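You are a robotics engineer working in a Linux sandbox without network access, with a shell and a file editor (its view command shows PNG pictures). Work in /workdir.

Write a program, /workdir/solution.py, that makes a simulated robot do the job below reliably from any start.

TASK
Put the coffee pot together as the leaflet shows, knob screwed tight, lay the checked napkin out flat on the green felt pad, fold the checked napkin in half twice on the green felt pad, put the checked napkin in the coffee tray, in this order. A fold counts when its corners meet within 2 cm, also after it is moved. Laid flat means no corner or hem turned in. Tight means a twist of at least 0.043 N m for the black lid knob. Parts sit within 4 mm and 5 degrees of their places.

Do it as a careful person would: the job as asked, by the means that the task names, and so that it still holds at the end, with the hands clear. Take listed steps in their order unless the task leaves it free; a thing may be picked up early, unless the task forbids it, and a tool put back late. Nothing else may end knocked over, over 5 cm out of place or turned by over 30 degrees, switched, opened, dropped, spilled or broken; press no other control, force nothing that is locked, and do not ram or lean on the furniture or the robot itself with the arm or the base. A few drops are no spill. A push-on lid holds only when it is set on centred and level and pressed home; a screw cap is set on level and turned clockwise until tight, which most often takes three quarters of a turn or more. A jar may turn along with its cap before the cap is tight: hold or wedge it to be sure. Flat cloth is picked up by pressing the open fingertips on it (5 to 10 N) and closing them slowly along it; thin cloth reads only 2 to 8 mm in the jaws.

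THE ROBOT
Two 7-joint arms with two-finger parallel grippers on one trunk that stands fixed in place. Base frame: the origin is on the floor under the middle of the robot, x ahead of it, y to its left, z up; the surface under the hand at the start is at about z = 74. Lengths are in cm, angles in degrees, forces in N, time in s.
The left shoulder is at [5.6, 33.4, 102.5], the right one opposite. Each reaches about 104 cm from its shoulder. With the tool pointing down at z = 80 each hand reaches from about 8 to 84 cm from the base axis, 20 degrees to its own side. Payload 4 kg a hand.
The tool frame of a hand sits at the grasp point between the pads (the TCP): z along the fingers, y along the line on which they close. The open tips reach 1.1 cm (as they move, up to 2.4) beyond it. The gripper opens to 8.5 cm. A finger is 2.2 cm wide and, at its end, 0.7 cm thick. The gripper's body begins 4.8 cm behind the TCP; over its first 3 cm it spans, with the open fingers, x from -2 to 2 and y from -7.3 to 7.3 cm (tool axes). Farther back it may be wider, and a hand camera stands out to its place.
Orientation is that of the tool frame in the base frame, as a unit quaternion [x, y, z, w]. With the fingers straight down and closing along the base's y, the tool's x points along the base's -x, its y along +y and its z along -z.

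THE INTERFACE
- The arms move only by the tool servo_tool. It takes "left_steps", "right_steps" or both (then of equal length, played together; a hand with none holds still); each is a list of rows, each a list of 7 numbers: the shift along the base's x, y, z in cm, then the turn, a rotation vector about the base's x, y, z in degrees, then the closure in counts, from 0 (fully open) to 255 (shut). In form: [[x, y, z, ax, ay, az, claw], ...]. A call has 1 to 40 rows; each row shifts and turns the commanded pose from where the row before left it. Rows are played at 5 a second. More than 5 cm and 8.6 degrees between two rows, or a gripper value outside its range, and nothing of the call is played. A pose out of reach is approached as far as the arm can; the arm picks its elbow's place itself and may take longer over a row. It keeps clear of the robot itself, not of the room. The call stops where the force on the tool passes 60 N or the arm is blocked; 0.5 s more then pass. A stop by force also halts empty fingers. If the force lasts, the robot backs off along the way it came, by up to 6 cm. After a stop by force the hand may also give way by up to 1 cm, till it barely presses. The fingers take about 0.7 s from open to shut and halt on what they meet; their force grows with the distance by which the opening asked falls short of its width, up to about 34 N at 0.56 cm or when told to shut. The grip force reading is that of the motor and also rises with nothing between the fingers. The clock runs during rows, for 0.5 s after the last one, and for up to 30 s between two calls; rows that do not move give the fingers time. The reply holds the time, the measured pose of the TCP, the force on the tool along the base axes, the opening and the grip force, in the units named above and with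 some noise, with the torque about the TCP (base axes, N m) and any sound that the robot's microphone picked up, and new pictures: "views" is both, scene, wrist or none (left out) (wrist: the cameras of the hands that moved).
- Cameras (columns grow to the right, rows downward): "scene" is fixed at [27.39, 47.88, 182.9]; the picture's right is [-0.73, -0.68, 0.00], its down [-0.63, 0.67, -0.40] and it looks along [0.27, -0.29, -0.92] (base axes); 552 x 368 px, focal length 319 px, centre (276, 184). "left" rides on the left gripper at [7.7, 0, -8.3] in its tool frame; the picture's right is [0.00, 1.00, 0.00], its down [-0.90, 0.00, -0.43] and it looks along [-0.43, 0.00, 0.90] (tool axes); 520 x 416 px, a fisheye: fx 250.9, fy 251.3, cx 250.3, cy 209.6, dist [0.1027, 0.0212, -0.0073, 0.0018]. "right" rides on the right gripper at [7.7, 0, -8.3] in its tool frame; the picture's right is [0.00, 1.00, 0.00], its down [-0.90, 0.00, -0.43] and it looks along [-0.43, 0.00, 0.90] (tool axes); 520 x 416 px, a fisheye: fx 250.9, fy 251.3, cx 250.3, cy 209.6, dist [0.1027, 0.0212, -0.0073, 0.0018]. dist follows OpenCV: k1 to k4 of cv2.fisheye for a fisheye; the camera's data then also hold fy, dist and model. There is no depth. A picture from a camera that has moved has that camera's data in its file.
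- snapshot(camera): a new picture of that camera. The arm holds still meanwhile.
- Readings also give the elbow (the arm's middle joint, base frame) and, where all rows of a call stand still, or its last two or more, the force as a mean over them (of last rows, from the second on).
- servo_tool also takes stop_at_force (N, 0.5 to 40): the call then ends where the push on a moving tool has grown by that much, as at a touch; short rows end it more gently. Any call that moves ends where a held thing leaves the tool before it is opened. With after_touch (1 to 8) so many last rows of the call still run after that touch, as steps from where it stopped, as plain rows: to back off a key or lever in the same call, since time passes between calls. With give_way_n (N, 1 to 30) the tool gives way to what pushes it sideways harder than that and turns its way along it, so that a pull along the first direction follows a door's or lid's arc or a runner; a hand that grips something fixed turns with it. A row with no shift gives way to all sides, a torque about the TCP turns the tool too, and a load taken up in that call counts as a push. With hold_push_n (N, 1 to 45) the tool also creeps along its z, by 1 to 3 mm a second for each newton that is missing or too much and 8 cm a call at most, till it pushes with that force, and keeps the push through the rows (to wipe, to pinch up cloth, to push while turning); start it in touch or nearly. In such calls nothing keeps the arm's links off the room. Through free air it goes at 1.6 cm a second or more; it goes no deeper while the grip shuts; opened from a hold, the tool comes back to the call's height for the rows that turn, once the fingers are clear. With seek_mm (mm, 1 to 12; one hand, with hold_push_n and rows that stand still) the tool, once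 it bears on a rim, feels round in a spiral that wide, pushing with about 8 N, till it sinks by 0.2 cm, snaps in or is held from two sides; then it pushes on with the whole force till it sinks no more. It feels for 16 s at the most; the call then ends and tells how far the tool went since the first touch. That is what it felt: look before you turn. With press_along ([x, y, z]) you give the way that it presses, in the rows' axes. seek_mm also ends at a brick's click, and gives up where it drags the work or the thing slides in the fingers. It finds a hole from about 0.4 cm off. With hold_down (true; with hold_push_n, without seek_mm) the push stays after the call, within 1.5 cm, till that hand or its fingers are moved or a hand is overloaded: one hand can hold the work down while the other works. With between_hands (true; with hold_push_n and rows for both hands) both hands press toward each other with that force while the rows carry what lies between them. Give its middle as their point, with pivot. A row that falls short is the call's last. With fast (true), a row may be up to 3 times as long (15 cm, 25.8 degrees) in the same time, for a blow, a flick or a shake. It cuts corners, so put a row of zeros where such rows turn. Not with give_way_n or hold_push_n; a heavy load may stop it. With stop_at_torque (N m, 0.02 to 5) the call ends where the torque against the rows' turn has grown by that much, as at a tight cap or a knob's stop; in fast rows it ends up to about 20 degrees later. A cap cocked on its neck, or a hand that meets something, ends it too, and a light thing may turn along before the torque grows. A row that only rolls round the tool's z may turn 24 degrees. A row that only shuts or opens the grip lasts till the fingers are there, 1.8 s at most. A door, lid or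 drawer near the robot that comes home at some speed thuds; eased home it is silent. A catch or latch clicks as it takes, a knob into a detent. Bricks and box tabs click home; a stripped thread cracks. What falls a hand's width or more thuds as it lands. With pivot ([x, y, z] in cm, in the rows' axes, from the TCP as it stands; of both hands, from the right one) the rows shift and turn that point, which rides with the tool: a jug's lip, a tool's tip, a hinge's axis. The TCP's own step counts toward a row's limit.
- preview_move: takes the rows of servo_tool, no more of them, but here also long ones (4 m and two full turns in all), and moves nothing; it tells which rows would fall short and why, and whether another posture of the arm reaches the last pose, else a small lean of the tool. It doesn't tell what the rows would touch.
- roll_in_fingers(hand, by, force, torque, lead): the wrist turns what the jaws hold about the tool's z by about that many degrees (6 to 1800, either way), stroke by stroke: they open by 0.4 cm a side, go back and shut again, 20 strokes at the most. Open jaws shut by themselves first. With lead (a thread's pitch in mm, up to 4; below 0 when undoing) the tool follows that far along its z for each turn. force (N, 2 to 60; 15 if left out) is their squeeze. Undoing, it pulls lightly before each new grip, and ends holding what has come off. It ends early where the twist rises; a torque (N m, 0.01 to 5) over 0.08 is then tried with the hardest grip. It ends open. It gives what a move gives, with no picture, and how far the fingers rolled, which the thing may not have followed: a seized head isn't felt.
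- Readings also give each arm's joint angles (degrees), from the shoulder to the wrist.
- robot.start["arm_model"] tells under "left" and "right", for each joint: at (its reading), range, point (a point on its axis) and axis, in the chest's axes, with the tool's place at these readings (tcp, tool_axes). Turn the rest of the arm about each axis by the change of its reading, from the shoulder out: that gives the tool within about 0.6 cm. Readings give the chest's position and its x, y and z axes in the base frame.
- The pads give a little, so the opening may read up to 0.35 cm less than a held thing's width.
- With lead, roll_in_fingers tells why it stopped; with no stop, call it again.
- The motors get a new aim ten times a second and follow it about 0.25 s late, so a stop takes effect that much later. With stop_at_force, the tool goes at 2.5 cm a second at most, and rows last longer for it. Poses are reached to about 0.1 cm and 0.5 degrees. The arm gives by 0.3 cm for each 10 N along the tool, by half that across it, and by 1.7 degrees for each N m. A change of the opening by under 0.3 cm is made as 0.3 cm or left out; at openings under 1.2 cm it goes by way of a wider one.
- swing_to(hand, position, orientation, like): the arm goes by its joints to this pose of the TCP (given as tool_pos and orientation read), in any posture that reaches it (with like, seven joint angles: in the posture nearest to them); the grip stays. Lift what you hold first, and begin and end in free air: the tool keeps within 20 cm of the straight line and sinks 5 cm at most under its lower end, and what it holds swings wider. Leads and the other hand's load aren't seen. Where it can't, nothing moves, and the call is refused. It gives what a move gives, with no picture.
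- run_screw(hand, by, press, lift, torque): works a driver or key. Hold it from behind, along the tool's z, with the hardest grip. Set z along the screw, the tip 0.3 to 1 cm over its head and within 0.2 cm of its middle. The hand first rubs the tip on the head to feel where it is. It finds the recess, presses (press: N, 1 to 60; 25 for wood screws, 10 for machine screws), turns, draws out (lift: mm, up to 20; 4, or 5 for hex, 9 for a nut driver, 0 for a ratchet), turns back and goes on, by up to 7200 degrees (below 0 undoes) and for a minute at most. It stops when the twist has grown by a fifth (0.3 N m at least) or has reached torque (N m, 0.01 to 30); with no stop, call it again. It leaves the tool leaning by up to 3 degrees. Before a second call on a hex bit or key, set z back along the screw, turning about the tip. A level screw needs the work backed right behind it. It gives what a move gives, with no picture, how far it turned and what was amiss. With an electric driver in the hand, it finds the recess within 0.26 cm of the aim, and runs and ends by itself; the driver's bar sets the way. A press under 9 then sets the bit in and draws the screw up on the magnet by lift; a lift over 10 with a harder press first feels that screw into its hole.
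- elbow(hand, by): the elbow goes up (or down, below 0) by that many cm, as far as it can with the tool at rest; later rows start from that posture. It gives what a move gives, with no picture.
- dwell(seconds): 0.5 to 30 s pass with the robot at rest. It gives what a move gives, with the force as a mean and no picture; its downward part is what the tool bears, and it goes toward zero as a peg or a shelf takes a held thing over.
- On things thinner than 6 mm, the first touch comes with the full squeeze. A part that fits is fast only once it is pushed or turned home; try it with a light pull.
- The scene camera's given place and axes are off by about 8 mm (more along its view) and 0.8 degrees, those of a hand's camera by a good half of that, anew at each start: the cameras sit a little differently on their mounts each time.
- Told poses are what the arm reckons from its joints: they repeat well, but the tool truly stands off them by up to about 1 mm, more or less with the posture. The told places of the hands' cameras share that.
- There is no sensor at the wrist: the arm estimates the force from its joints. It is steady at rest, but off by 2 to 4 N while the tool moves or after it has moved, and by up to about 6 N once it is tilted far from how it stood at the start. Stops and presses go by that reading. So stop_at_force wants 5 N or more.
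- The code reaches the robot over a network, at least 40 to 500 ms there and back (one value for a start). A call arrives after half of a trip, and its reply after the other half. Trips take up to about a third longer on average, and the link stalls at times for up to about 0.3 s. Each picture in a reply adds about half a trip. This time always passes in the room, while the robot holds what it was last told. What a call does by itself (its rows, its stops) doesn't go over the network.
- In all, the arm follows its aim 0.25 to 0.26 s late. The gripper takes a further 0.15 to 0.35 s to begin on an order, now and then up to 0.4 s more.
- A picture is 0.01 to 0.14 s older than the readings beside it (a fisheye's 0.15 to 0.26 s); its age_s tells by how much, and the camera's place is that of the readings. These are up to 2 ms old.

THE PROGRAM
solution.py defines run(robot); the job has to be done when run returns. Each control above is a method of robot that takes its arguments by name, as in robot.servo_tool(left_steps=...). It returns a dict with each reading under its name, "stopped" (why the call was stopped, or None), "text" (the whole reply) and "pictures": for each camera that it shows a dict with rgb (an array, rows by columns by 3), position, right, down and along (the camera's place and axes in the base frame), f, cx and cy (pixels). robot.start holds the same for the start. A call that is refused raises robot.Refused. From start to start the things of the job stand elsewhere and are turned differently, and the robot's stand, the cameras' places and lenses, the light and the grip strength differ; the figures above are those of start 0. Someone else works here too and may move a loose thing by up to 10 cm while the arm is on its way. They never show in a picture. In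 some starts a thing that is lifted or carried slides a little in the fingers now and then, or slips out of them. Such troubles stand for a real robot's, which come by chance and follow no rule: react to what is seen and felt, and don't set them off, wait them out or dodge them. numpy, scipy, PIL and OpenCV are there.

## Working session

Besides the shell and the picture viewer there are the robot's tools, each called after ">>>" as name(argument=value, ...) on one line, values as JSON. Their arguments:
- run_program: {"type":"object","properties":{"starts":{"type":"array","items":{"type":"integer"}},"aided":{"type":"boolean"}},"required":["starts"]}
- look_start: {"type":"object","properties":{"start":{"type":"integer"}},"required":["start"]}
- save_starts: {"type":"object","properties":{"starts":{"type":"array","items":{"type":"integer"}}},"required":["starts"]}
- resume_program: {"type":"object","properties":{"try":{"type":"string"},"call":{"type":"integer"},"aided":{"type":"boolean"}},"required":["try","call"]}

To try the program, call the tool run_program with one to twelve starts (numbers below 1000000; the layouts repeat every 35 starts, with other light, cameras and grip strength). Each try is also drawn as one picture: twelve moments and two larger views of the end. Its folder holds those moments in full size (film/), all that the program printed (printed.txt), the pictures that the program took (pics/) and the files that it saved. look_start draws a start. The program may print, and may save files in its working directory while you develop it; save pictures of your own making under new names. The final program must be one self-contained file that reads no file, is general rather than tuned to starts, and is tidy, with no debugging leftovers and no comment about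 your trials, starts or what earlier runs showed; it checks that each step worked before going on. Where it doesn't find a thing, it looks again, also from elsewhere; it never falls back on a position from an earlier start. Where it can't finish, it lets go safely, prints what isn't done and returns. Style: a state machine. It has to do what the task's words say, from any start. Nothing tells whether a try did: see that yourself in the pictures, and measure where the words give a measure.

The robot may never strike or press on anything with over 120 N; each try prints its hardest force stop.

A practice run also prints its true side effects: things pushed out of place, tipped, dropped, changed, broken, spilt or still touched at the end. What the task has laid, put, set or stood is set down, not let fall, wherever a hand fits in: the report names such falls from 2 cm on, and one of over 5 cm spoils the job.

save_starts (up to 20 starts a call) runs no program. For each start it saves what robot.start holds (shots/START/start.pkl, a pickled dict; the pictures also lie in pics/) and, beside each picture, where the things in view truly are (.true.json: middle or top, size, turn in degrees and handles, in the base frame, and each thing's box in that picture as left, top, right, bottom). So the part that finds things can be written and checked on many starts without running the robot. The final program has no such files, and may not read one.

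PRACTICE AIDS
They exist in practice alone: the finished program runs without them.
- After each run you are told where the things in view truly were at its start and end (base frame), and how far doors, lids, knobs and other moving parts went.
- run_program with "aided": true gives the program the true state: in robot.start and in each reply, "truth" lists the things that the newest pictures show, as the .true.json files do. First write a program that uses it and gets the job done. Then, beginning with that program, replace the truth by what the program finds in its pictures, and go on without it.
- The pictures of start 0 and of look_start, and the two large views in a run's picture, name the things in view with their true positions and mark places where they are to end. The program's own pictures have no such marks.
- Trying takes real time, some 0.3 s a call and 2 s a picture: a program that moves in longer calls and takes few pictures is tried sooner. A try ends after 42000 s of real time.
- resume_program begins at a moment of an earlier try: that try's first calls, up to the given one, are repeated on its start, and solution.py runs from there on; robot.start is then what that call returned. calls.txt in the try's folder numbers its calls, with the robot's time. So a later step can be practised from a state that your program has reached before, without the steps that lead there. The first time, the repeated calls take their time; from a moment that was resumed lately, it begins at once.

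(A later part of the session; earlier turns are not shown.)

View /workdir/dev/o.png

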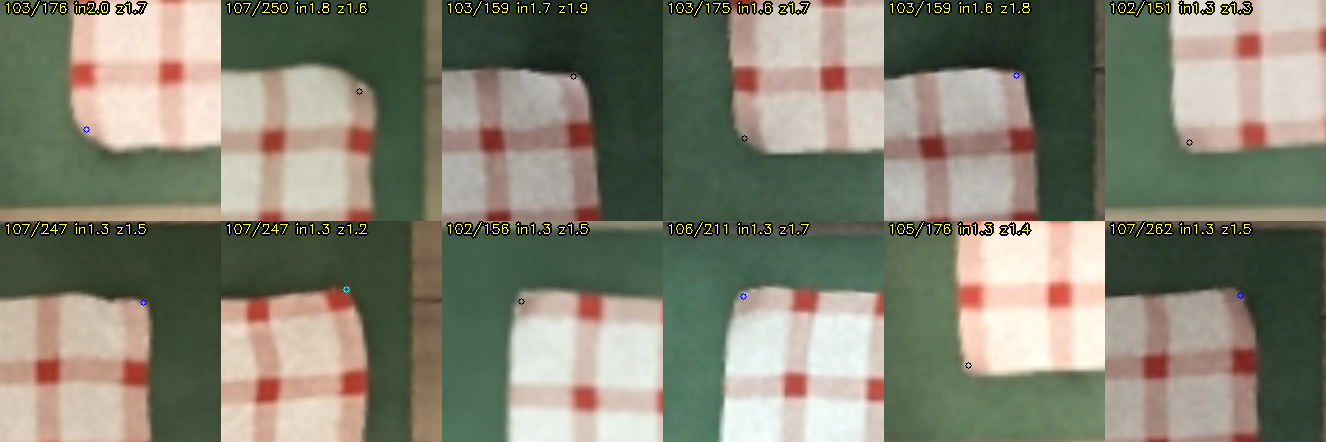

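```bash
cd /workdir; sed -n 140,520p src/m_job.py
```

```text
    def note_held(self, foot, axis):
        self.held = (foot - self.arm.pos) @ self.arm.axes, axis @ self.arm.axes

    def carrying_goal(self, foot, yaw):
        """The goal that holds the part upright with its foot there."""
        axes = attitude(yaw)
        axis = axes @ self.held[1]
        axes = turn(unit(np.cross(axis, UP)) * np.degrees(np.arccos(np.clip(axis[2], -1, 1)))) @ axes
        return Goal(foot - axes @ self.held[0], axes, SHUT)

    def carry(self, part, foot, yaw):
        rim = self.held[0] + part.radius * unit(np.cross(at(heading(np.arange(0, 360, 30)), 0), self.held[1]))
        self.rig.travel(self.arm, self.carrying_goal(foot, yaw), rim, (part.name,), step=3)

    def grasp_goal(self, part):
        """The most upright grasp of the part that the arm reaches with room around the hand."""
        foot, grasp, arm = self.feet[part], part.grasp, self.arm
        options = []
        for swing, side, tilt in itertools.product(range(-140, 141, 20), (1, -1), (0, 8, 16, 24)):
            yaw = bearing(arm.outward(foot)) + swing
            axes = attitude(yaw, tilt * heading(yaw))
            tips = foot + at(side * grasp.radius * heading(yaw + 90), part.height - grasp.depth + tilt / 90)
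            goal = Goal(tips - tip_length(grasp.width) * axes[:, 2], axes, grasp.gap)
            room = self.room.clearance(arm.outline(goal), self.beneath(part))
            slack = arm.slack(goal._replace(pos=goal.pos + 4 * UP))
            options.append((min(room, 3) + 5 * min(slack, 0.3) - tilt / 16 - abs(swing) / 200, goal))
        return max(options, key=lambda option: option[0])[1]

    def slanting_approach(self, part):
        """Goals that lead the fingers from aside to the upper end of a part that has fallen over or is hemmed in.

        The hand leans as little as the room allows, both now and when it sets the part down upright.
        """
        (foot, axis, _), grasp, arm = self.stance, part.grasp, self.arm
        tilt = round(np.degrees(np.arccos(axis[2])))
        below = 0 if grasp.radius else grasp.depth / 2
        ways = [bearing(axis)] if tilt else range(0, 360, 20)
        options = []
        for way, swing, side, lean in itertools.product(ways, (0, 180), (1, -1), range(max(tilt - 65, 0), 66, 5)):
            axes = attitude(way + swing, -lean * heading(way))
            touch = foot + (part.height - below) * axis + at(side * grasp.radius * heading(way + 90), 0.25)
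            goals = [Goal(touch + (beyond - tip_length(grasp.width)) * axes[:, 2], axes, grasp.gap)
                     for beyond in (-3.8, grasp.depth - below)]
            room = sum(min(self.room.clearance(arm.outline(goal), [part.name]), 2) for goal in goals)
            goals.insert(0, arm.within_reach(goals[0]._replace(pos=goals[0].pos + part.height * UP)))
            slack = min(map(arm.slack, goals + [arm.within_reach(Goal(touch, attitude(way + swing)))]))
            if (tilt - lean if swing else lean) <= CAMERA_LEAN:
                options.append((room + 5 * min(slack, 0.3) - abs(lean - tilt / 2) / 40 - swing / 500, goals))
        return max(options, key=lambda option: option[0])[1]

    def beneath(self, part):
        """The names of the part and of those that it stands on."""
        return [other.name for other, foot in self.feet.items() if norm((foot - self.feet[part])[:2]) < 3]

    def sight(self, view, part, blur=0.0):
        """Follows the part if it has moved by more than the view's blur; how far, or None if it is not there."""
        foot = self.feet[part]
        sighting = find_part([view], part, foot, 3, foot[2])
        note("sight", part.name, sighting.foot, sighting.quality)
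        if sighting.quality < part.ring.least:
            return None
        if norm(sighting.foot - foot) > blur:
            self.record(part, sighting.foot)
        return norm(sighting.foot - foot)

    def seize(self, part, approach):
        self.rig.go({self.arm: approach}, stop_at_force=10)
        self.rig.grip(self.arm, SHUT)
        if not self.holding(part):
            raise Trouble("the jaws read %.1f cm on the %s" % (self.arm.gap, part.name))

    def take(self, part):
        """Grips the part, unless a look on the way shows that it stands elsewhere."""
        rig, arm = self.rig, self.arm
        goal = self.grasp_goal(part)
        grip = goal.pos - self.feet[part]
        on_table = self.feet[part][2] < TABLE + 1
        hovers = [Goal(part.height * UP - goal.axes @ [CAMERA_AT[0], 0, 4.5], goal.axes, OPEN),
                  goal._replace(pos=grip + (part.grasp.depth + 0.8) * UP)]
        for hover in hovers:
            hover = arm.within_reach(hover._replace(pos=self.feet[part] + hover.pos))
            if hover.gap == OPEN and (not on_table or self.room.clearance(arm.outline(hover), [part.name]) < 1.5):
                continue
            rig.travel(arm, hover if on_table else hover._replace(pos=hover.pos + 2.5 * UP))
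            moved = self.sight(rig.picture(arm), part, 0.45 * (part is KNOB and hover.gap < OPEN)) if on_table else 0
            if moved is None or moved > 0.7:
                raise Trouble("the %s is not where it was" % part.name)
        goal = goal._replace(pos=self.feet[part] + grip)
        self.seize(part, [goal._replace(pos=at(goal.pos, arm.pos[2] - 0.4)), goal])
        across = (self.feet[part] - arm.pos) @ arm.axes[:, 1]
        self.note_held(self.feet[part] + arm.axes[:, 1] * (np.sign(across) * part.grasp.radius - across), UP)
        self.sag = sag_of(rig.picture(arm), part, self.held_pose()[0])
        note("gripped", part.name, arm.gap, "nominal", err(part, self.held_pose()[0] + part.height / 2 * UP, arm), self.sag)

    def lower(self, *feet):
        """Lowers the held part's foot through these places till it is borne; how far short it stopped."""
        arm = self.arm
        grip = arm.pos - self.held_pose()[0]
        for _ in range(2):
            ahead = [foot for foot in feet[:-1] if foot[2] < self.held_pose()[0][2]] + [feet[-1]]
            self.rig.move({arm: [Goal(foot + grip) for foot in ahead]}, step=0.3, stop_at_force=7)
            if self.held_pose()[0][2] - feet[-1][2] < 0.15:
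                break
        return self.held_pose()[0][2] - feet[-1][2]

    def wiggle(self, foot):
        """Lets the held part down from this place of its foot in small circles, wider at each try, in which it finds a narrow fit."""
        start, radius = foot + self.arm.pos - self.held_pose()[0], np.interp(self.visits["seat"], [1, 4], [0.25, 0.55])
        circles = [Goal(start + at(radius * heading(45 * k), -k / 48)) for k in range(38)]
        self.rig.move({self.arm: circles}, step=0.4, stop_at_force=12)

    def let_go(self, part):
        foot = self.held_pose()[0]
        self.rig.grip(self.arm, part.grasp.width + 1.4)
        self.held = None
        self.record(part, foot)
        rise = part.grasp.depth + (3.5 if part is TAMPER else 1.5)
        self.raise_hand(self.arm, rise + 0.5)

    def look_down_on(self, target, closely=False):
        """A look with the fingers higher than all that may stand around, or a closer one where there is room."""
        near, far = (viewpoint(target, distance, bearing(self.arm.outward(target)))
                     for distance in (19, max(23, self.stack_top + 15 - target[2])))
        return self.rig.look(self.arm, near if closely and self.room.clearance(self.arm.outline(near)) > 2 else far)

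    # The states.

    def begin(self):
        return self.survey

    def recover(self):
        if self.held is not None and self.holding(self.part):
            return self.set_aside
        self.held = None
        self.free_hand(self.arm)
        if self.threaded:
            return self.screw
        near_stack = POT in self.feet and norm((self.arm.pos - self.feet[POT])[:2]) < 10
        return self.inspect if near_stack else self.survey

    def abandon(self):
        if self.held is not None and self.holding(self.part):
            self.set_aside()
        super().abandon()

    def survey(self):
        """Finds the pot and the loose parts; where one is missing, it looks again, and over the pad as well."""
        again = self.visits["survey"] > 1
        lookouts = [((-8, 36), (14, 0)), ((10, 38), (25, 0)), ((0, 52), (14, 10))] + [((-4, 8), (14, 0))] * again
        centre = self.room.pad.centre + 4 * again * heading(130 * self.visits["survey"])
        views = [self.rig.look(self.arm, viewpoint(at(centre + offset, TABLE), 40, 0, lean)) for offset, lean in lookouts]
        middle, half = self.room.pad.centre + [1, 38 - 12 * again], (23, 28 + 12 * again)
        found = []
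        for part in (POT, LID, CHAMBER, SIEVE, TAMPER, KNOB):
            if part in self.stack[1:]:
                continue
            shown = self.topmost if part is POT else part
            sighting = find_part(views, shown, middle, half, TABLE + shown.seat * (part is POT), found)
            note("survey", part.name, sighting.foot, sighting.quality)
            if sighting.quality < 1.5 * shown.ring.least:
                view = self.look_down_on(sighting.foot + shown.height * UP)
                sighting = find_part([view], shown, sighting.foot, 4, sighting.foot[2])
                note("closer", part.name, sighting.foot, sighting.quality)
            if sighting.quality < shown.ring.least and part is CHAMBER:
                sighting = sighting._replace(foot=find_blue_body(views, middle, half, found))
            if sighting.quality < shown.ring.least and part not in FIGURES:
                if part in (POT, self.part):
                    return self.survey
                continue
            found.append((part, at(sighting.foot, TABLE if part is POT else self.room.ground(sighting.foot))))
            if part is POT:
                self.spout = spout_line(views, found[0][1])
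                self.shift_stack(shown, sighting.foot)
            else:
                self.record(*found[-1])
        return self.measure_pot if len(self.stack) == 1 else self.appraise

    @property
    def topmost(self):
        return max(self.stack, key=lambda part: part.seat + part.height)

    def shift_stack(self, part, foot):
        """Follows the whole stack if one of its parts shows that it has been moved."""
        if POT not in self.feet:
            self.record(POT, foot)
        shift = at(foot - self.feet[part], 0)
        if norm(shift) > 0.6:
            for member in self.stack:
                self.record(member, self.feet[member] + shift)
        return norm(shift) > 0.6

    def measure_pot(self):
        moved = self.sight(self.look_down_on(at(self.feet[POT], self.stack_top)), POT)
        if moved is None:
            return self.survey
        return self.draw_pot if norm(self.overreach()) > 0.6 else self.appraise

    def overreach(self):
        """The shift of the pot that lets an upright hand work on top of the stack."""
        top = Goal(at(self.feet[POT], TABLE + 26), attitude(0))
        return self.arm.within_reach(top).pos - top.pos

    def draw_pot(self):
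        shift = self.overreach()
        self.take(POT)
        start = self.arm.pos + 0.6 * UP
        self.rig.move({self.arm: [Goal(start), Goal(start + shift + 0.5 * unit(shift))]}, step=0.5)
        self.lower(at(self.held_pose()[0], TABLE))
        self.let_go(POT)
        self.record(POT, at(self.feet[POT], TABLE))
        return self.measure_pot

    def appraise(self):
        """Looks whether the next part has fallen over. An upturned knob takes two quarter turns, the first in any direction."""
        part = self.part
        if part not in FIGURES:
            return self.pick if part in self.feet else self.survey
        view = self.look_down_on(self.feet[part] + part.height * UP, part is KNOB)
        foot, axis, quality = self.stance = find_stance(view, part, self.feet[part])
        if axis[2] == 1 and find_part([view], KNOB_HOLE, foot, 0.2, foot[2]).quality > KNOB_HOLE.ring.least:
            axis = at(unit((foot - self.feet[POT])[:2]), 0)
            self.stance = Sighting(foot + part.height / 2 * (UP - axis), axis, quality)
        if axis[2] < 1 and quality > FIGURES[part].least:
            return self.fetch_out
        return self.survey if self.sight(view, part) is None else self.pick

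    def fetch_out(self):
        part, arm = self.part, self.arm
        above, ready, goal = self.slanting_approach(part)
        self.rig.travel(arm, above)
        self.seize(part, [ready, goal])
        self.note_held(*self.stance[:2])
        self.rig.go({arm: [Goal(ready.pos), Goal(above.pos)]}, step=1)
        note("righting", yaw_and_lean(goal.axes), self.arm.gap); shot(self.rig, self.arm, "up")
        return self.set_aside

    def pick(self):
        part, arm, foot = self.part, self.arm, self.feet[self.part]
        on_stack = foot[2] > TABLE + 1
        if not on_stack and self.room.clearance(arm.outline(self.grasp_goal(part)), [part.name]) < 0.5:
            self.stance = Sighting(foot, UP, 1.0)
            return self.fetch_out
        self.take(part)
        self.rig.go({arm: [Goal(arm.pos + (max(self.stack_top - foot[2], 0) * on_stack + 2.5) * UP)]}, step=1)
        return self.set_aside if on_stack or (part is KNOB and self.held[1][2] > -0.998) else self.offer

    def set_aside(self):
        """Stands the part where there is most room for it and for the hand, to take it afresh."""
        def merit(spot, yaw):
            goal = self.carrying_goal(spot, yaw)
            room, hand_room = (self.room.clearance(points, [self.part.name]) for points in (spot[None], self.arm.outline(goal)))
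            return min(room, 3 * hand_room, 3 * self.arm.slack(goal)) - norm(spot) / 20 - abs(yaw) / 100

        spots = at(self.room.pad.centre + list(itertools.product(range(-14, 7, 4), range(26, 51, 4))), TABLE)
        spot, yaw = max(itertools.product(spots, (0, 90, -90)), key=lambda option: merit(*option))
        self.carry(self.part, spot + 2 * UP, yaw)
        self.lower(spot)
        self.let_go(self.part)
        self.record(self.part, spot)
        return self.survey

    def offer(self):
        """Holds the part just short of the stack, where one picture shows both."""
        part, outward = self.part, self.arm.outward(self.feet[POT])
        self.carry(part, at(self.feet[POT][:2] - 8.5 * outward, self.stack_top + 2.5), bearing(outward))
        if not self.holding(part):
            raise Trouble("the %s has slipped out" % part.name)
        view = self.rig.picture(self.arm)
        below = find_part([view], self.topmost, self.feet[self.topmost], 11, self.feet[self.topmost][2])
        note("below", below.foot - self.feet[self.topmost], below.quality)
        if below.quality < self.topmost.ring.least:
            raise Trouble("the pot is not where it was")
        if self.shift_stack(self.topmost, below.foot):
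            return self.set_aside if part is CHAMBER and norm(self.overreach()) > 0.6 else self.offer
        slid = sag_of(view, part, self.held_pose()[0]) - self.sag
        note("slid", slid)
        if slid > 0.3 and part in (CHAMBER, SIEVE):
            self.note_held(self.held_pose()[0] - slid * UP, UP)
        self.record(self.topmost, below.foot if self.topmost is not POT else (below.foot + self.feet[POT]) / 2)
        note("held", part.name, self.arm.gap, "nominal", err(part, self.held_pose()[0] + part.height / 2 * UP, self.arm))
        return self.start_thread if part is KNOB else self.seat

    def seat(self):
        """Enters the mouth below at its middle, and comes to rest on the pot's axis."""
        part, arm = self.part, self.arm
        mouth = at(self.feet[self.topmost], self.stack_top)
        over = self.carrying_goal(mouth + 2 * UP, bearing(arm.outward(mouth)))
        self.rig.go({arm: [over]}, step=2, rest=1)
        self.lower(mouth + 0.7 * UP, at(mouth, TABLE + part.seat + 1.45))
        if part in (TAMPER, SIEVE) or self.visits["seat"] > 1:
            self.wiggle(at(mouth, self.held_pose()[0][2]))
        short = self.lower(at(mouth, TABLE + part.seat + 0.5), at(self.feet[POT], TABLE + part.seat))
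        note("short", short)
        if short > (2.0 if part is TAMPER else 0.45):
            self.rig.move({arm: [over]}, step=1)
            return self.offer if self.visits["seat"] % 2 else self.set_aside
        self.let_go(part)
        self.set_in = True
        return self.inspect

    def inspect(self):
        """Looks whether the part sits in its place, or lies on top of the stack."""
        part = self.part
        view = self.look_down_on(at(self.feet[POT], max(self.stack_top, TABLE + part.seat + part.height)))
        shown = TAMPER_HEAD if part is TAMPER else part
        seated = find_part([view], shown, self.feet[POT], 2, TABLE + part.seat)
        note("inspect", part.name, seated.foot - self.feet[POT], seated.quality, "ERR", err(part, seated.foot + part.height / 2 * UP))
        play = 0.65 if part in (LID, KNOB) else 0.45
        sits = self.set_in and seated.quality > shown.ring.least and norm((seated.foot - self.feet[POT])[:2]) < play
        if sits and part is TAMPER:
            disc = find_part([view], TAMPER_DISC, seated.foot, 1.5, seated.foot[2])
            sits = disc.quality < TAMPER_DISC.ring.least or norm(disc.foot - seated.foot) < 0.4
        if sits:
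            self.record(part, seated.foot)
            self.stack.append(part)
            self.visits.clear()
            self.set_in = False
            return None if part is KNOB else self.appraise
        self.set_in = False
        if self.threaded:
            return self.screw
        atop = find_part([view], part, self.feet[POT], 5, self.stack_top)
        best = max(seated, atop, key=lambda sighting: sighting.quality)
        note("atop", atop.foot - self.feet[POT], atop.quality)
        if best.quality < part.ring.least:
            return self.survey
        self.record(part, best.foot)
        return self.pick

    def twist(self, angle, push):
        """Turns the knob clockwise while pressing, so that friction holds the lid."""
        count = int(angle / 12) + 1
        row = [0.0, 0.0, 0.0, *map(float, self.arm.axes[:, 2] * angle / count), counts(SHUT)]
        stopped = self.rig.play({self.arm: [[0.0] * 6 + [counts(SHUT)]] * 3 + [row] * count}, hold_push_n=push)
        if stopped:
            raise Trouble(stopped)

    def start_thread(self):
        """Sets the knob on the stud and gives it a first turn; it has caught if the lid then rises with it."""
        rig, arm, lid = self.rig, self.arm, self.feet[LID]
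        over = self.carrying_goal(at(lid, self.stack_top + 1.5), bearing(arm.outward(lid)) + STROKE / 2)
        rig.go({arm: [over._replace(pos=at(arm.pos, over.pos[2])), over]}, step=2)
        rig.settle(arm, over)
        short = self.lower(at(lid, TABLE + KNOB.seat + THREAD))
        note("short", short)
        if short > 0.2 or self.visits["start_thread"] > 1:
            rig.play({arm: [[0.0] * 6 + [counts(SHUT)]] * 3}, hold_push_n=6, seek_mm=3)
        self.twist(STROKE, 5)
        low = arm.pos
        rig.settle(arm, Goal(low + 1.7 * UP), step=0.5)
        view = rig.picture(arm)
        stayed, risen = (find_part([view], LID, lid, 0.5, lid[2] + rise).quality for rise in (0, 1.7))
        note("risen", stayed, risen, arm.pos - low)
        if risen < stayed:
            return self.offer
        rig.move({arm: [Goal(low + 0.1 * UP)]}, step=0.3, stop_at_force=10)
        self.held, self.threaded = None, True
        return self.screw

    def screw(self):
        """Runs the knob down with a turn to spare, then presses harder: the lid slips only above the wanted twist."""
        rig, arm = self.rig, self.arm
        grip = at(self.feet[POT], TABLE + KNOB.seat + KNOB.height - 1.2 + tip_length(KNOB.grasp.width))
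        middle, loose = bearing(arm.outward(grip)), KNOB.grasp.width + 1.7
        if norm(arm.pos - grip) > 2:
            rig.travel(arm, Goal(grip + 2.5 * UP, attitude(middle), loose))
        for angle, push in [(STROKE, 5)] * 6 + [(45, 12)] * 2:
            rig.grip(arm, loose)
            rig.move({arm: [Goal(grip + push / 15 * UP, attitude(middle + angle / 2))]})
            rig.settle(arm, Goal(grip))
            rig.grip(arm, SHUT)
            if not self.holding(KNOB):
                self.threaded = False
                raise Trouble("the knob is not on the lid")
            self.twist(angle, push)
        rig.settle(arm, Goal(grip + 0.1 * UP), step=0.3)
        self.note_held(at(grip, TABLE + KNOB.seat), UP)
        self.let_go(KNOB)
        self.set_in = True
        return self.inspect
```

```bash
cd /workdir && cat dev/fin.py && python3 dev/fin.py && wc -l dev/final.py && grep -nE "note\(|report\(|both\(|watch\(|shot\(|NAP|TRUTH|truth|err\(" dev/final.py | head
```

```text
"""builds the final program from src (dev calls stripped) -> dev/final.py"""
import glob,re,sys,ast
out=[]
for f in sorted(glob.glob('/workdir/src/[a-y]_*.py')):
    for l in open(f).read().splitlines():
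        if re.match(r'\s*(note|report|both|watch|shot)\(',l) or re.match(r'\s*if not turned: note\(',l) or re.match(r'\s*c = NAP\(\)',l): continue
        out.append(l)
t='\n'.join(out)+'\n'
ast.parse(t)
assert not re.search(r'\b(note|report|both|watch|shot|NAP|err)\(|TRUTH',t)
open('/workdir/dev/final.py','w').write(t); print(len(out),'lines; longest',max(map(len,out)))
2119 lines; longest 143
2119 dev/final.py
466:        return View(self.robot.snapshot(camera=arm.name)["pictures"][arm.name], arm)
```

```bash
cd /workdir && sed -n 1,520p dev/final.py
```

```text
"""Puts the coffee pot together, then spreads, folds and stows the checked napkin.

Lengths are in cm, angles in degrees, forces in N, all in the robot's base frame.
The file runs from the ground up: geometry, cameras, arms, perception, and last the
state machine that does the job.
"""
import contextlib
import itertools
from collections import Counter, namedtuple

import cv2
import numpy as np
from scipy import ndimage
from scipy.optimize import least_squares
from scipy.spatial.transform import Rotation

TABLE = 74.0
PAD_TOP = TABLE + 0.4
TABLE_EDGE = -22.0  # from the middle of the pad
UP = np.array([0.0, 0.0, 1.0])


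# ---------------------------------------------------------------- geometry

def norm(v):
    return np.linalg.norm(v, axis=-1)


def unit(v):
    v = np.asarray(v, float)
    return v / (norm(v)[..., None] + 1e-12)


def heading(angle):
    """Unit vector(s) in the plane."""
    return np.stack([np.cos(np.radians(angle)), np.sin(np.radians(angle))], -1)


def bearing(v):
    v = np.asarray(v, float)
    return np.degrees(np.arctan2(v[..., 1], v[..., 0]))


def wrap(angle, period=360.0):
    return (angle + period / 2) % period - period / 2


def at(xy, z):
    """The point(s) over xy at height z."""
    xy = np.asarray(xy, float)[..., :2]
    return np.concatenate([xy, np.broadcast_to(z, xy.shape[:-1])[..., None]], -1)


def turn(rotvec):
    return Rotation.from_rotvec(rotvec, degrees=True).as_matrix()


def rotvec_of(matrix):
    return Rotation.from_matrix(matrix).as_rotvec(degrees=True)


def attitude(yaw, lean=(0.0, 0.0)):
    """Tool axes with the camera toward yaw and the fingers swung from straight down by lean."""
    return turn([lean[1], -lean[0], 0.0]) @ turn(UP * yaw) @ np.diag([1.0, -1.0, -1.0])


def yaw_and_lean(axes):
    """Inverse of attitude."""
    lean = unit(axes[:2, 2]) * np.degrees(np.arccos(np.clip(-axes[2, 2], -1, 1)))
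    return float(bearing(turn([-lean[1], lean[0], 0.0]) @ axes[:, 0])), lean


# ---------------------------------------------------------------- the hand and its camera

OPEN, SHUT = 8.53, 0.0
CAMERA_AT = np.array([7.7, 0.0, -8.3])
CAMERA_LEAN = 40  # the hand may lean so far with its camera underneath before that nears the table

Goal = namedtuple("Goal", "pos axes gap", defaults=(None, None, None))


def tip_length(gap):
    """How far the fingertips reach beyond the TCP: they swing on links of 5.7 cm."""
    return 2.4 - 5.715 + np.sqrt(5.715 ** 2 - (gap / 2 - 0.62) ** 2)


def box_points(xs, ys, zs, count=3):
    return np.array(list(itertools.product(*(np.linspace(*span, count) for span in (xs, ys, zs)))))


def gripper_solids(gap, count=3):
    """Convex pieces of the gripper as points in the tool frame: body, fingertips, fingers and links."""
    half, tip = gap / 2, tip_length(gap)
    solids = [box_points((-3.2, 3.2), (-4.0, 4.0), (-12.0, -7.0), count)]
    for side in ([1, 1, 1], [1, -1, 1]):
        knuckle = box_points((-1.5, 1.5), (half, half + 3.0), (tip - 5.8, tip - 4.2), count)
        solids += [side * box_points((-1.1, 1.1), (half, half + 0.8), (tip - 4.0, tip), count),
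                   side * np.r_[box_points((-1.1, 1.1), (half, half + 1.4), (tip - 2.5, tip - 1.5), count), knuckle],
                   side * np.r_[box_points((-2.0, 2.0), (0.6, 6.8), (-9.5, -8.0), count), knuckle]]
    return solids


class View:
    """A picture from a hand's fisheye camera, with the correction of that camera's mount."""

    def __init__(self, picture, arm):
        self.rgb = np.ascontiguousarray(picture["rgb"], np.uint8)
        self.focal = np.array([picture["f"], picture["fy"]])
        self.middle = np.array([picture["cx"], picture["cy"]]) - 0.5
        self.lens = np.r_[np.array(picture["dist"])[::-1], 1.0]
        u, _, v = np.linalg.svd(np.c_[picture["right"], picture["down"], picture["along"]])
        self.told = np.array(picture["position"], float), u @ v
        self.tool = Goal(arm.pos, arm.axes, arm.gap)
        self.remount(arm.mount)
        self.mask_hand(4 if arm.mount.any() else 20)

    def remount(self, mount):
        """mount: shift (cm) and turn (degrees) of the camera from its told place, in its own axes."""
        origin, axes = self.told
        self.origin, self.axes = origin + axes @ mount[:3], axes @ turn(mount[3:])

    def mask_hand(self, margin):
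        """Marks the pixels that show the room and not the camera's own gripper."""
        self.free = np.zeros(self.rgb.shape[:2], np.uint8)
        cv2.circle(self.free, tuple(map(int, self.middle)), int(1.17 * self.focal[0]), 1, -1)
        for solid in gripper_solids(self.tool.gap, 4):
            hull = cv2.convexHull(self.project(self.tool.pos + solid @ self.tool.axes.T).astype(np.int32))
            cv2.fillConvexPoly(self.free, hull, 0)
            cv2.polylines(self.free, [hull], True, 0, 2 * margin)

    def project(self, points):
        local = (np.asarray(points, float) - self.origin) @ self.axes
        off_axis = norm(local[..., :2]) + 1e-9
        angle = np.minimum(np.arctan2(off_axis, local[..., 2]), 1.5)
        radius = angle * np.polyval(self.lens, angle ** 2)
        return local[..., :2] * (radius / off_axis)[..., None] * self.focal + self.middle

    def rays(self, pixels):
        flat = (np.asarray(pixels, float) - self.middle) / self.focal
        angles = np.linspace(0, 1.5, 1500)
        angle = np.interp(norm(flat), angles * np.polyval(self.lens, angles ** 2), angles)
        return np.concatenate([unit(flat) * np.sin(angle)[..., None], np.cos(angle)[..., None]], -1) @ self.axes.T

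    def on_plane(self, pixels, z):
        rays = self.rays(pixels)
        return self.origin + rays * ((z - self.origin[2]) / rays[..., 2])[..., None]

    def colours(self, points):
        """The colours at a two-dimensional array of points, and which of them are in sight."""
        pixels = self.project(points).astype(np.float32)
        rgb = cv2.remap(self.rgb.astype(np.float32), pixels, None, cv2.INTER_LINEAR, borderMode=cv2.BORDER_REPLICATE)
        return rgb, cv2.remap(self.free, pixels, None, cv2.INTER_NEAREST) > 0


class Chart:
    """A square raster over the table: rows run along x, columns along y."""

    def __init__(self, centre, half, cell):
        self.cell = cell
        self.corner = np.asarray(centre, float)[:2] - half
        self.xy = self.place(np.moveaxis(np.indices((int(2 * half / cell) + 1,) * 2), 0, -1))

    def place(self, index):
        return self.corner + np.asarray(index) * self.cell

    def read(self, layer, xy):
        """A layer's values at the given places; zero beyond the chart."""
        index = (np.asarray(xy)[..., :2] - self.corner) / self.cell
        values = ndimage.map_coordinates(np.asarray(layer, np.float32), index.reshape(-1, 2).T, order=1)
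        return values.reshape(index.shape[:-1])

    def blur(self, layer, sigma):
        return cv2.GaussianBlur(np.asarray(layer, np.float32), (0, 0), sigma / self.cell)

    def depth(self, mask):
        """How far inside the mask each cell lies."""
        return self.cell * cv2.distanceTransform(mask.astype(np.uint8), cv2.DIST_L2, 5)

    def peak(self, layer):
        index = np.unravel_index(np.argmax(layer), layer.shape)
        return self.place(index), float(layer[index])


def lightness(rgb):
    return np.log(rgb.mean(-1) + 15)


def blueness(rgb):
    return (rgb[..., 2] - rgb[..., 0]) / (rgb[..., 2] + rgb[..., 0] + 30)


def greenness(rgb):
    return (rgb[..., 1] - np.maximum(rgb[..., 0], rgb[..., 2] * 0.9)) / (rgb[..., 1] + 20)


def redness(rgb):
    return (rgb[..., 0] + rgb[..., 2] - 2 * rgb[..., 1]) / (rgb.sum(-1) + 45)


def yellowness(rgb):
    return (rgb[..., 1] - rgb[..., 2]) / (rgb[..., 1] + rgb[..., 2] + 30)


def largest(mask):
    labels, count = ndimage.label(mask)
    return labels == 1 + np.argmax(np.bincount(labels.ravel(), minlength=2)[1:]) if count else mask


def falling_edges(view, points, outward, reach, feature, least):
    """Pixels where the feature drops most along short lines through the points, and which lines have one."""
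    offsets = np.linspace(-reach, reach, 41)
    rgb, seen = view.colours(points[:, None] + offsets[:, None] * outward[:, None])
    pixel = norm(points.mean(0) - view.origin) / view.focal[0]
    sigma = max(0.8 * pixel / (offsets[1] - offsets[0]), 0.7)
    drop = -2.5 * sigma * ndimage.gaussian_filter1d(feature(rgb), sigma, axis=1, order=1, mode="nearest")
    best = np.argmax(drop[:, 1:-1], 1) + 1
    before, top, after = (drop[np.arange(len(best)), best + k] for k in (-1, 0, 1))
    fine = best + np.clip(0.5 * (after - before) / np.maximum(2 * top - before - after, 1e-9), -1, 1)
    found = seen.all(1) & (top > least) & (top >= before) & (top >= after)
    return view.project(points + np.interp(fine, range(41), offsets)[:, None] * outward), found


# ---------------------------------------------------------------- arms

WRIST_AND_CAMERA = np.concatenate([box_points((5.0, 10.3), (-2.5, 2.5), (-13.0, -7.0)),
                                   box_points((4.0, 8.0), (-4.5, 4.5), (-22.0, -15.0))]
                                  + [at(4.6 * heading(np.arange(0, 360, 45)), z) for z in range(-35, -10, 4)])


class Trouble(Exception):
    """A step did not go as planned."""


class Spoilt(Exception):
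    """The napkin is in disorder, and has to be laid out anew."""


def counts(gap):
    return float(np.clip(255 * (1 - gap / OPEN), 0, 255))


class Arm:
    """One arm's latest readings, and what it can reach."""

    def __init__(self, name, start):
        self.name = name
        self.side = 1 if name == "left" else -1
        model = start["arm_model"][name]
        joints = np.array(model["point"], float)
        self.shoulder = np.array(start["chest position"]) + at(joints[0], joints[1][2])
        self.upper, self.fore = norm(joints[3] - joints[1]), norm(joints[5] - joints[3])
        self.hand = norm(np.array(model["tcp"]) - joints[5])
        self.mount = np.zeros(6)
        self.read(start)
        self.asked_gap = self.gap if start[name + "_grip_force"] < 5 else SHUT

    def read(self, reply):
        self.pos = np.array(reply[self.name + "_tool_pos"], float)
        self.axes = Rotation.from_quat(reply[self.name + "_orientation"]).as_matrix()
        self.force = np.array(reply[self.name + "_contact_force"], float)
        self.torque = np.array(reply[self.name + "_torque"], float)
        self.gap = reply[self.name + "_finger_gap"]
        self.joints = np.array(reply[self.name + "_joint angles"], float)

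    @property
    def goal(self):
        return Goal(self.pos, self.axes, self.asked_gap)

    @property
    def fingertips(self):
        return self.pos + tip_length(self.gap) * self.axes[:, 2]

    def outward(self, point):
        return unit(np.asarray(point)[:2] - self.shoulder[:2])

    def unwound(self, yaw, pos, lean=(0.0, 0.0)):
        """The same yaw, within the half turn that the wrist has on either side."""
        axes = attitude(0.0, lean)
        elbow, wrist = self.forearm(Goal(at(pos, pos[2] if len(pos) > 2 else TABLE), axes))
        middle = -bearing((wrist - elbow) @ axes)
        return middle + wrap(yaw - middle)

    def forearm(self, goal):
        """Where elbow and wrist are at the goal, with the elbow up."""
        wrist = goal.pos - self.hand * goal.axes[:, 2]
        span = wrist - self.shoulder
        along = (norm(span) ** 2 + self.upper ** 2 - self.fore ** 2) / (2 * norm(span))
        lift = np.cross(unit(span), unit(np.cross(UP, span)))
        return self.shoulder + along * unit(span) + np.sqrt(max(self.upper ** 2 - along ** 2, 0)) * lift, wrist

    def posture(self, goal):
        """The joint angles at the goal, with the elbow up."""
        elbow, wrist = self.forearm(goal)
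        upper, fore, tool = unit(elbow - self.shoulder), unit(wrist - elbow), goal.axes[:, 2]
        out = at(self.outward(wrist), 0)
        left = np.cross(UP, out)
        pitches = [bearing([link[2], link @ out]) % 360 for link in (upper, fore)]
        twists = -self.side * np.array([bearing(out), -bearing([tool @ np.cross(left, fore), tool @ left]), bearing(fore @ goal.axes)])
        return [twists[0], wrap(pitches[0]), 0, wrap(pitches[1] - pitches[0]), twists[1], np.degrees(np.arccos(tool @ fore)), twists[2]]

    def slack(self, goal):
        """Margin to the arm's nearest limit; 3 degrees count as 1 cm."""
        elbow, wrist = self.forearm(goal)
        span = wrist - self.shoulder
        forearm = unit(wrist - elbow) @ goal.axes
        bend, roll = np.degrees(np.arccos(np.clip(forearm[2], -1, 1))), abs(bearing(forearm))
        return min(self.upper + self.fore - 0.5 - norm(span), norm(span) - 25, norm(span[:2]) - 18,
                   (113 - bend) / 3, (bend - 12) / 3, (165 - roll) / 3)

    def outline(self, goal, load=None):
        """Points on forearm and hand at the goal, and on the load, which is given in the tool frame."""
        local = np.concatenate(gripper_solids(goal.gap) + [WRIST_AND_CAMERA] + ([] if load is None else [load]))
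        forearm = np.linspace(*self.forearm(goal), 7)[:, None] + 4.5 * np.r_[np.eye(3), -np.eye(3)]
        return np.r_[goal.pos + local @ goal.axes.T, forearm.reshape(-1, 3)]

    def within_reach(self, goal):
        """The goal, drawn in toward the shoulder if the arm is too short for it."""
        span = goal.pos - self.hand * goal.axes[:, 2] - self.shoulder
        level = np.sqrt(max((self.upper + self.fore - 1.0) ** 2 - span[2] ** 2, 0))
        return goal._replace(pos=goal.pos - at(unit(span[:2]), 0) * max(norm(span[:2]) - level, 0))


def goals_between(arm, start, goal, count):
    """Even steps from one full goal to another, turning the way that the wrist allows."""
    ends = []
    for end in (start, goal):
        yaw, lean = yaw_and_lean(end.axes)
        ends.append(np.r_[end.pos, arm.unwound(yaw, end.pos, lean), lean, end.gap])
    return [Goal(step[:3], attitude(step[3], step[4:6]), step[6]) for step in np.linspace(*ends, count + 1)]


def rows_between(arm, start, goal, count):
    return [[*map(float, then.pos - now.pos), *map(float, rotvec_of(then.axes @ now.axes.T)), counts(then.gap)]
            for now, then in itertools.pairwise(goals_between(arm, start, goal, count))]


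def room_between(goals):
    """The room between the two arms at {arm: goal}, beyond what the robot keeps between its links."""
    if len(goals) < 2:
        return np.inf
    hands = [arm.outline(goal)[::2] for arm, goal in goals.items()]
    links = [np.concatenate([np.linspace(*ends, 12) for ends in itertools.pairwise(
        [arm.shoulder, *arm.forearm(goal), goal.pos - 14 * goal.axes[:, 2]])]) for arm, goal in goals.items()]
    return min(norm(hands[0][:, None] - hands[1]).min() - 2.3, norm(links[0][:, None] - links[1]).min() - 15)


class Room:
    """Where things were last seen. The hands must keep clear of posts (upright cylinders), the leaflet and the tray's walls."""

    def __init__(self):
        self.pad = self.tray = self.napkin = self.flat = None
        self.posts = {}

    def ground(self, xy):
        return PAD_TOP if self.pad.beyond(xy) < 0 else TRAY_FLOOR if self.tray.beyond(xy) < 0 else TABLE

    def clearance(self, points, ignore=()):
        least = 10.0
        for name, posts in self.posts.items():
            for xy, radius, top in () if name in ignore else posts:
                aside, above = norm(points[:, :2] - xy[:2]) - radius, points[:, 2] - top
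                least = min(least, np.maximum(aside, above).min())
        if self.pad is not None:
            x, y, z = (points - at(self.pad.centre, TABLE)).T
            least = min(least, np.max([25 + 0.35 * z - x, np.abs(y - 18) - 30, z - 27], 0).min())
        if self.tray is not None and "tray" not in ignore:
            least = min(least, np.maximum(np.abs(self.tray.beyond(points) + 0.3) - 0.3, points[:, 2] - TRAY_RIM).min())
        return least


class Rig:
    """The robot's controls, in terms of goals in the base frame."""

    def __init__(self, robot):
        self.robot = robot
        self.room = Room()
        self.left, self.right = self.arms = Arm("left", robot.start), Arm("right", robot.start)

    def other(self, arm):
        return self.right if arm is self.left else self.left

    def call(self, control, **arguments):
        reply = getattr(self.robot, control)(**arguments)
        for arm in self.arms:
            arm.read(reply)
        return reply

    def play(self, rows, **options):
        """Plays {arm: rows}; returns why the robot stopped early, or None."""
        for first in range(0, len(next(iter(rows.values()))), 40):
            batch = {arm: own[first:first + 40] for arm, own in rows.items()}
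            reply = self.call("servo_tool", **{arm.name + "_steps": own for arm, own in batch.items()}, **options)
            for arm, own in batch.items():
                arm.asked_gap = OPEN * (1 - own[-1][6] / 255)
            if reply["stopped"]:
                return reply["stopped"]
        return None

    def move(self, paths, step=4.5, rest=0, **options):
        """Leads each arm of {arm: goals} through its goals, in step; what a goal leaves out stays."""
        now = {arm: arm.goal for arm in paths}
        rows = {arm: [] for arm in paths}
        for goals in zip(*paths.values()):
            then = {arm: Goal(*(old if new is None else new for old, new in zip(now[arm], goal)))
                    for arm, goal in zip(paths, goals)}
            trial = np.concatenate([rows_between(arm, now[arm], then[arm], 4) for arm in paths])
            count = int(4 * max(norm(trial[:, :3]).max() / step, norm(trial[:, 3:6]).max() / min(3 * step, 8))) + 1
            for arm in paths:
                rows[arm] += rows_between(arm, now[arm], then[arm], count)
            now = then
        for arm in paths:
            rows[arm] += [[0.0] * 6 + [counts(now[arm].gap)]] * rest
        stopped = self.play(rows, **options)
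        if not stopped and any(norm(arm.pos - now[arm].pos) > 1.0 for arm in paths):
            return "the move fell short"
        return stopped

    def go(self, paths, **options):
        """A move that has to arrive."""
        stopped = self.move(paths, **options)
        if stopped:
            raise Trouble(stopped)

    def settle(self, arm, goal, step=1.0):
        """Ends exactly at the goal: after a push, the first move is off by what the arm gave."""
        for _ in range(3):
            self.move({arm: [goal]}, step=step, rest=1)
            if norm(arm.pos - goal.pos) < 0.12:
                break

    def route(self, arm, goal, load=None, ignore=()):
        """Goals that lead up, across and down to the goal, as low as what stands between allows."""
        def margin(here):
            return min(self.room.clearance(arm.outline(here, load), ignore), arm.slack(here) + 2, 2.0)

        def worst(start, end):
            return min(map(margin, goals_between(arm, start, end, 5 + int(norm(end.pos - start.pos) / 3))))

        start = arm.goal
        if margin(goal) > 0.3 and arm.slack(goal) > -0.6:
            for height in min(start.pos[2], goal.pos[2]) + np.arange(0, 40, 3.0):
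                first, second = (arm.within_reach(end._replace(pos=at(end.pos, max(end.pos[2], height))))
                                 for end in (start, goal))
                if (worst(first, second) > max(min(margin(start), margin(goal)) - 0.3, 0.3)
                        and worst(start, first) > min(margin(start) - 0.3, 0.5) and worst(second, goal) > 0.3):
                    return [first, second, goal]
        raise Trouble("no clear way for the %s hand" % arm.name)

    def travel(self, arm, goal, load=None, ignore=(), step=4.5):
        self.go({arm: self.route(arm, goal, load, ignore)}, step=step, rest=2)

    def look(self, arm, goal):
        self.travel(arm, arm.within_reach(goal))
        return self.picture(arm)

    def grip(self, arm, gap):
        return self.play({arm: [[0.0] * 6 + [counts(gap)]]})

    def swing(self, arm, goal):
        """Goes by the joints to the goal, with the elbow up."""
        self.call("swing_to", hand=arm.name, position=[float(c) for c in goal.pos],
                  orientation=[float(c) for c in Rotation.from_matrix(goal.axes).as_quat()],
                  like=[float(angle) for angle in arm.posture(goal)])

    def picture(self, arm):
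        return View(self.robot.snapshot(camera=arm.name)["pictures"][arm.name], arm)


def viewpoint(target, distance, yaw=0.0, lean=None):
    """A goal that shows the target in the middle of the part of the picture that the fingers leave free."""
    axes = attitude(yaw, 14 * heading(yaw) if lean is None else lean)
    sight = np.array([-np.sin(np.radians(14)), 0.0, np.cos(np.radians(14))])
    return Goal(target - axes @ (CAMERA_AT + distance * sight), axes, OPEN)


# ---------------------------------------------------------------- the pad and the tray

class Rectangle(namedtuple("Rectangle", "centre yaw size")):
    """An upright rectangle on the table; size is along yaw and across it."""

    @classmethod
    def around(cls, xy):
        centre, size, yaw = cv2.minAreaRect(np.asarray(xy, np.float32))
        swapped = round((yaw - wrap(yaw, 90)) / 90) % 2
        return cls(np.array(centre), wrap(yaw, 90), np.array(size[::-1] if swapped else size))

    @property
    def axes(self):
        return heading(np.array([self.yaw, self.yaw + 90]))

    def place(self, local):
        return self.centre + np.asarray(local) @ self.axes

    @property
    def corners(self):
        return self.place(self.size / 2 * np.array([[-1, -1], [1, -1], [1, 1], [-1, 1]]))

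    def beyond(self, xy):
        """How far places lie outside; negative inside."""
        return (np.abs((np.asarray(xy)[..., :2] - self.centre) @ self.axes.T) - self.size / 2).max(-1)

    def sides(self, count):
        """Points along the four sides, and the outward direction at each."""
        normals = np.repeat(heading(np.arange(4) * 90), count, 0)
        along = np.tile(np.linspace(-0.88, 0.88, count), 4)[:, None] * normals[:, ::-1]
        return self.place((normals + along) * self.size / 2), normals @ self.axes


def find_pad(view):
    """The green patch on the table, roughly, or None."""
    chart = Chart(view.on_plane(view.middle, PAD_TOP), 60, 0.4)
    rgb, seen = view.colours(at(chart.xy, PAD_TOP))
    green = largest(chart.depth(seen & (chart.blur(greenness(rgb), 0.4) > 0.1)) > 1.0)
    if green.sum() * chart.cell ** 2 < 300:
        return None
    return Rectangle.around(chart.xy[chart.depth(~green) < 1.0])


def calibrate(views, pad):
    """Fits a camera's mount and the pad to the pad's edges as seen with the hand turned several ways.
```

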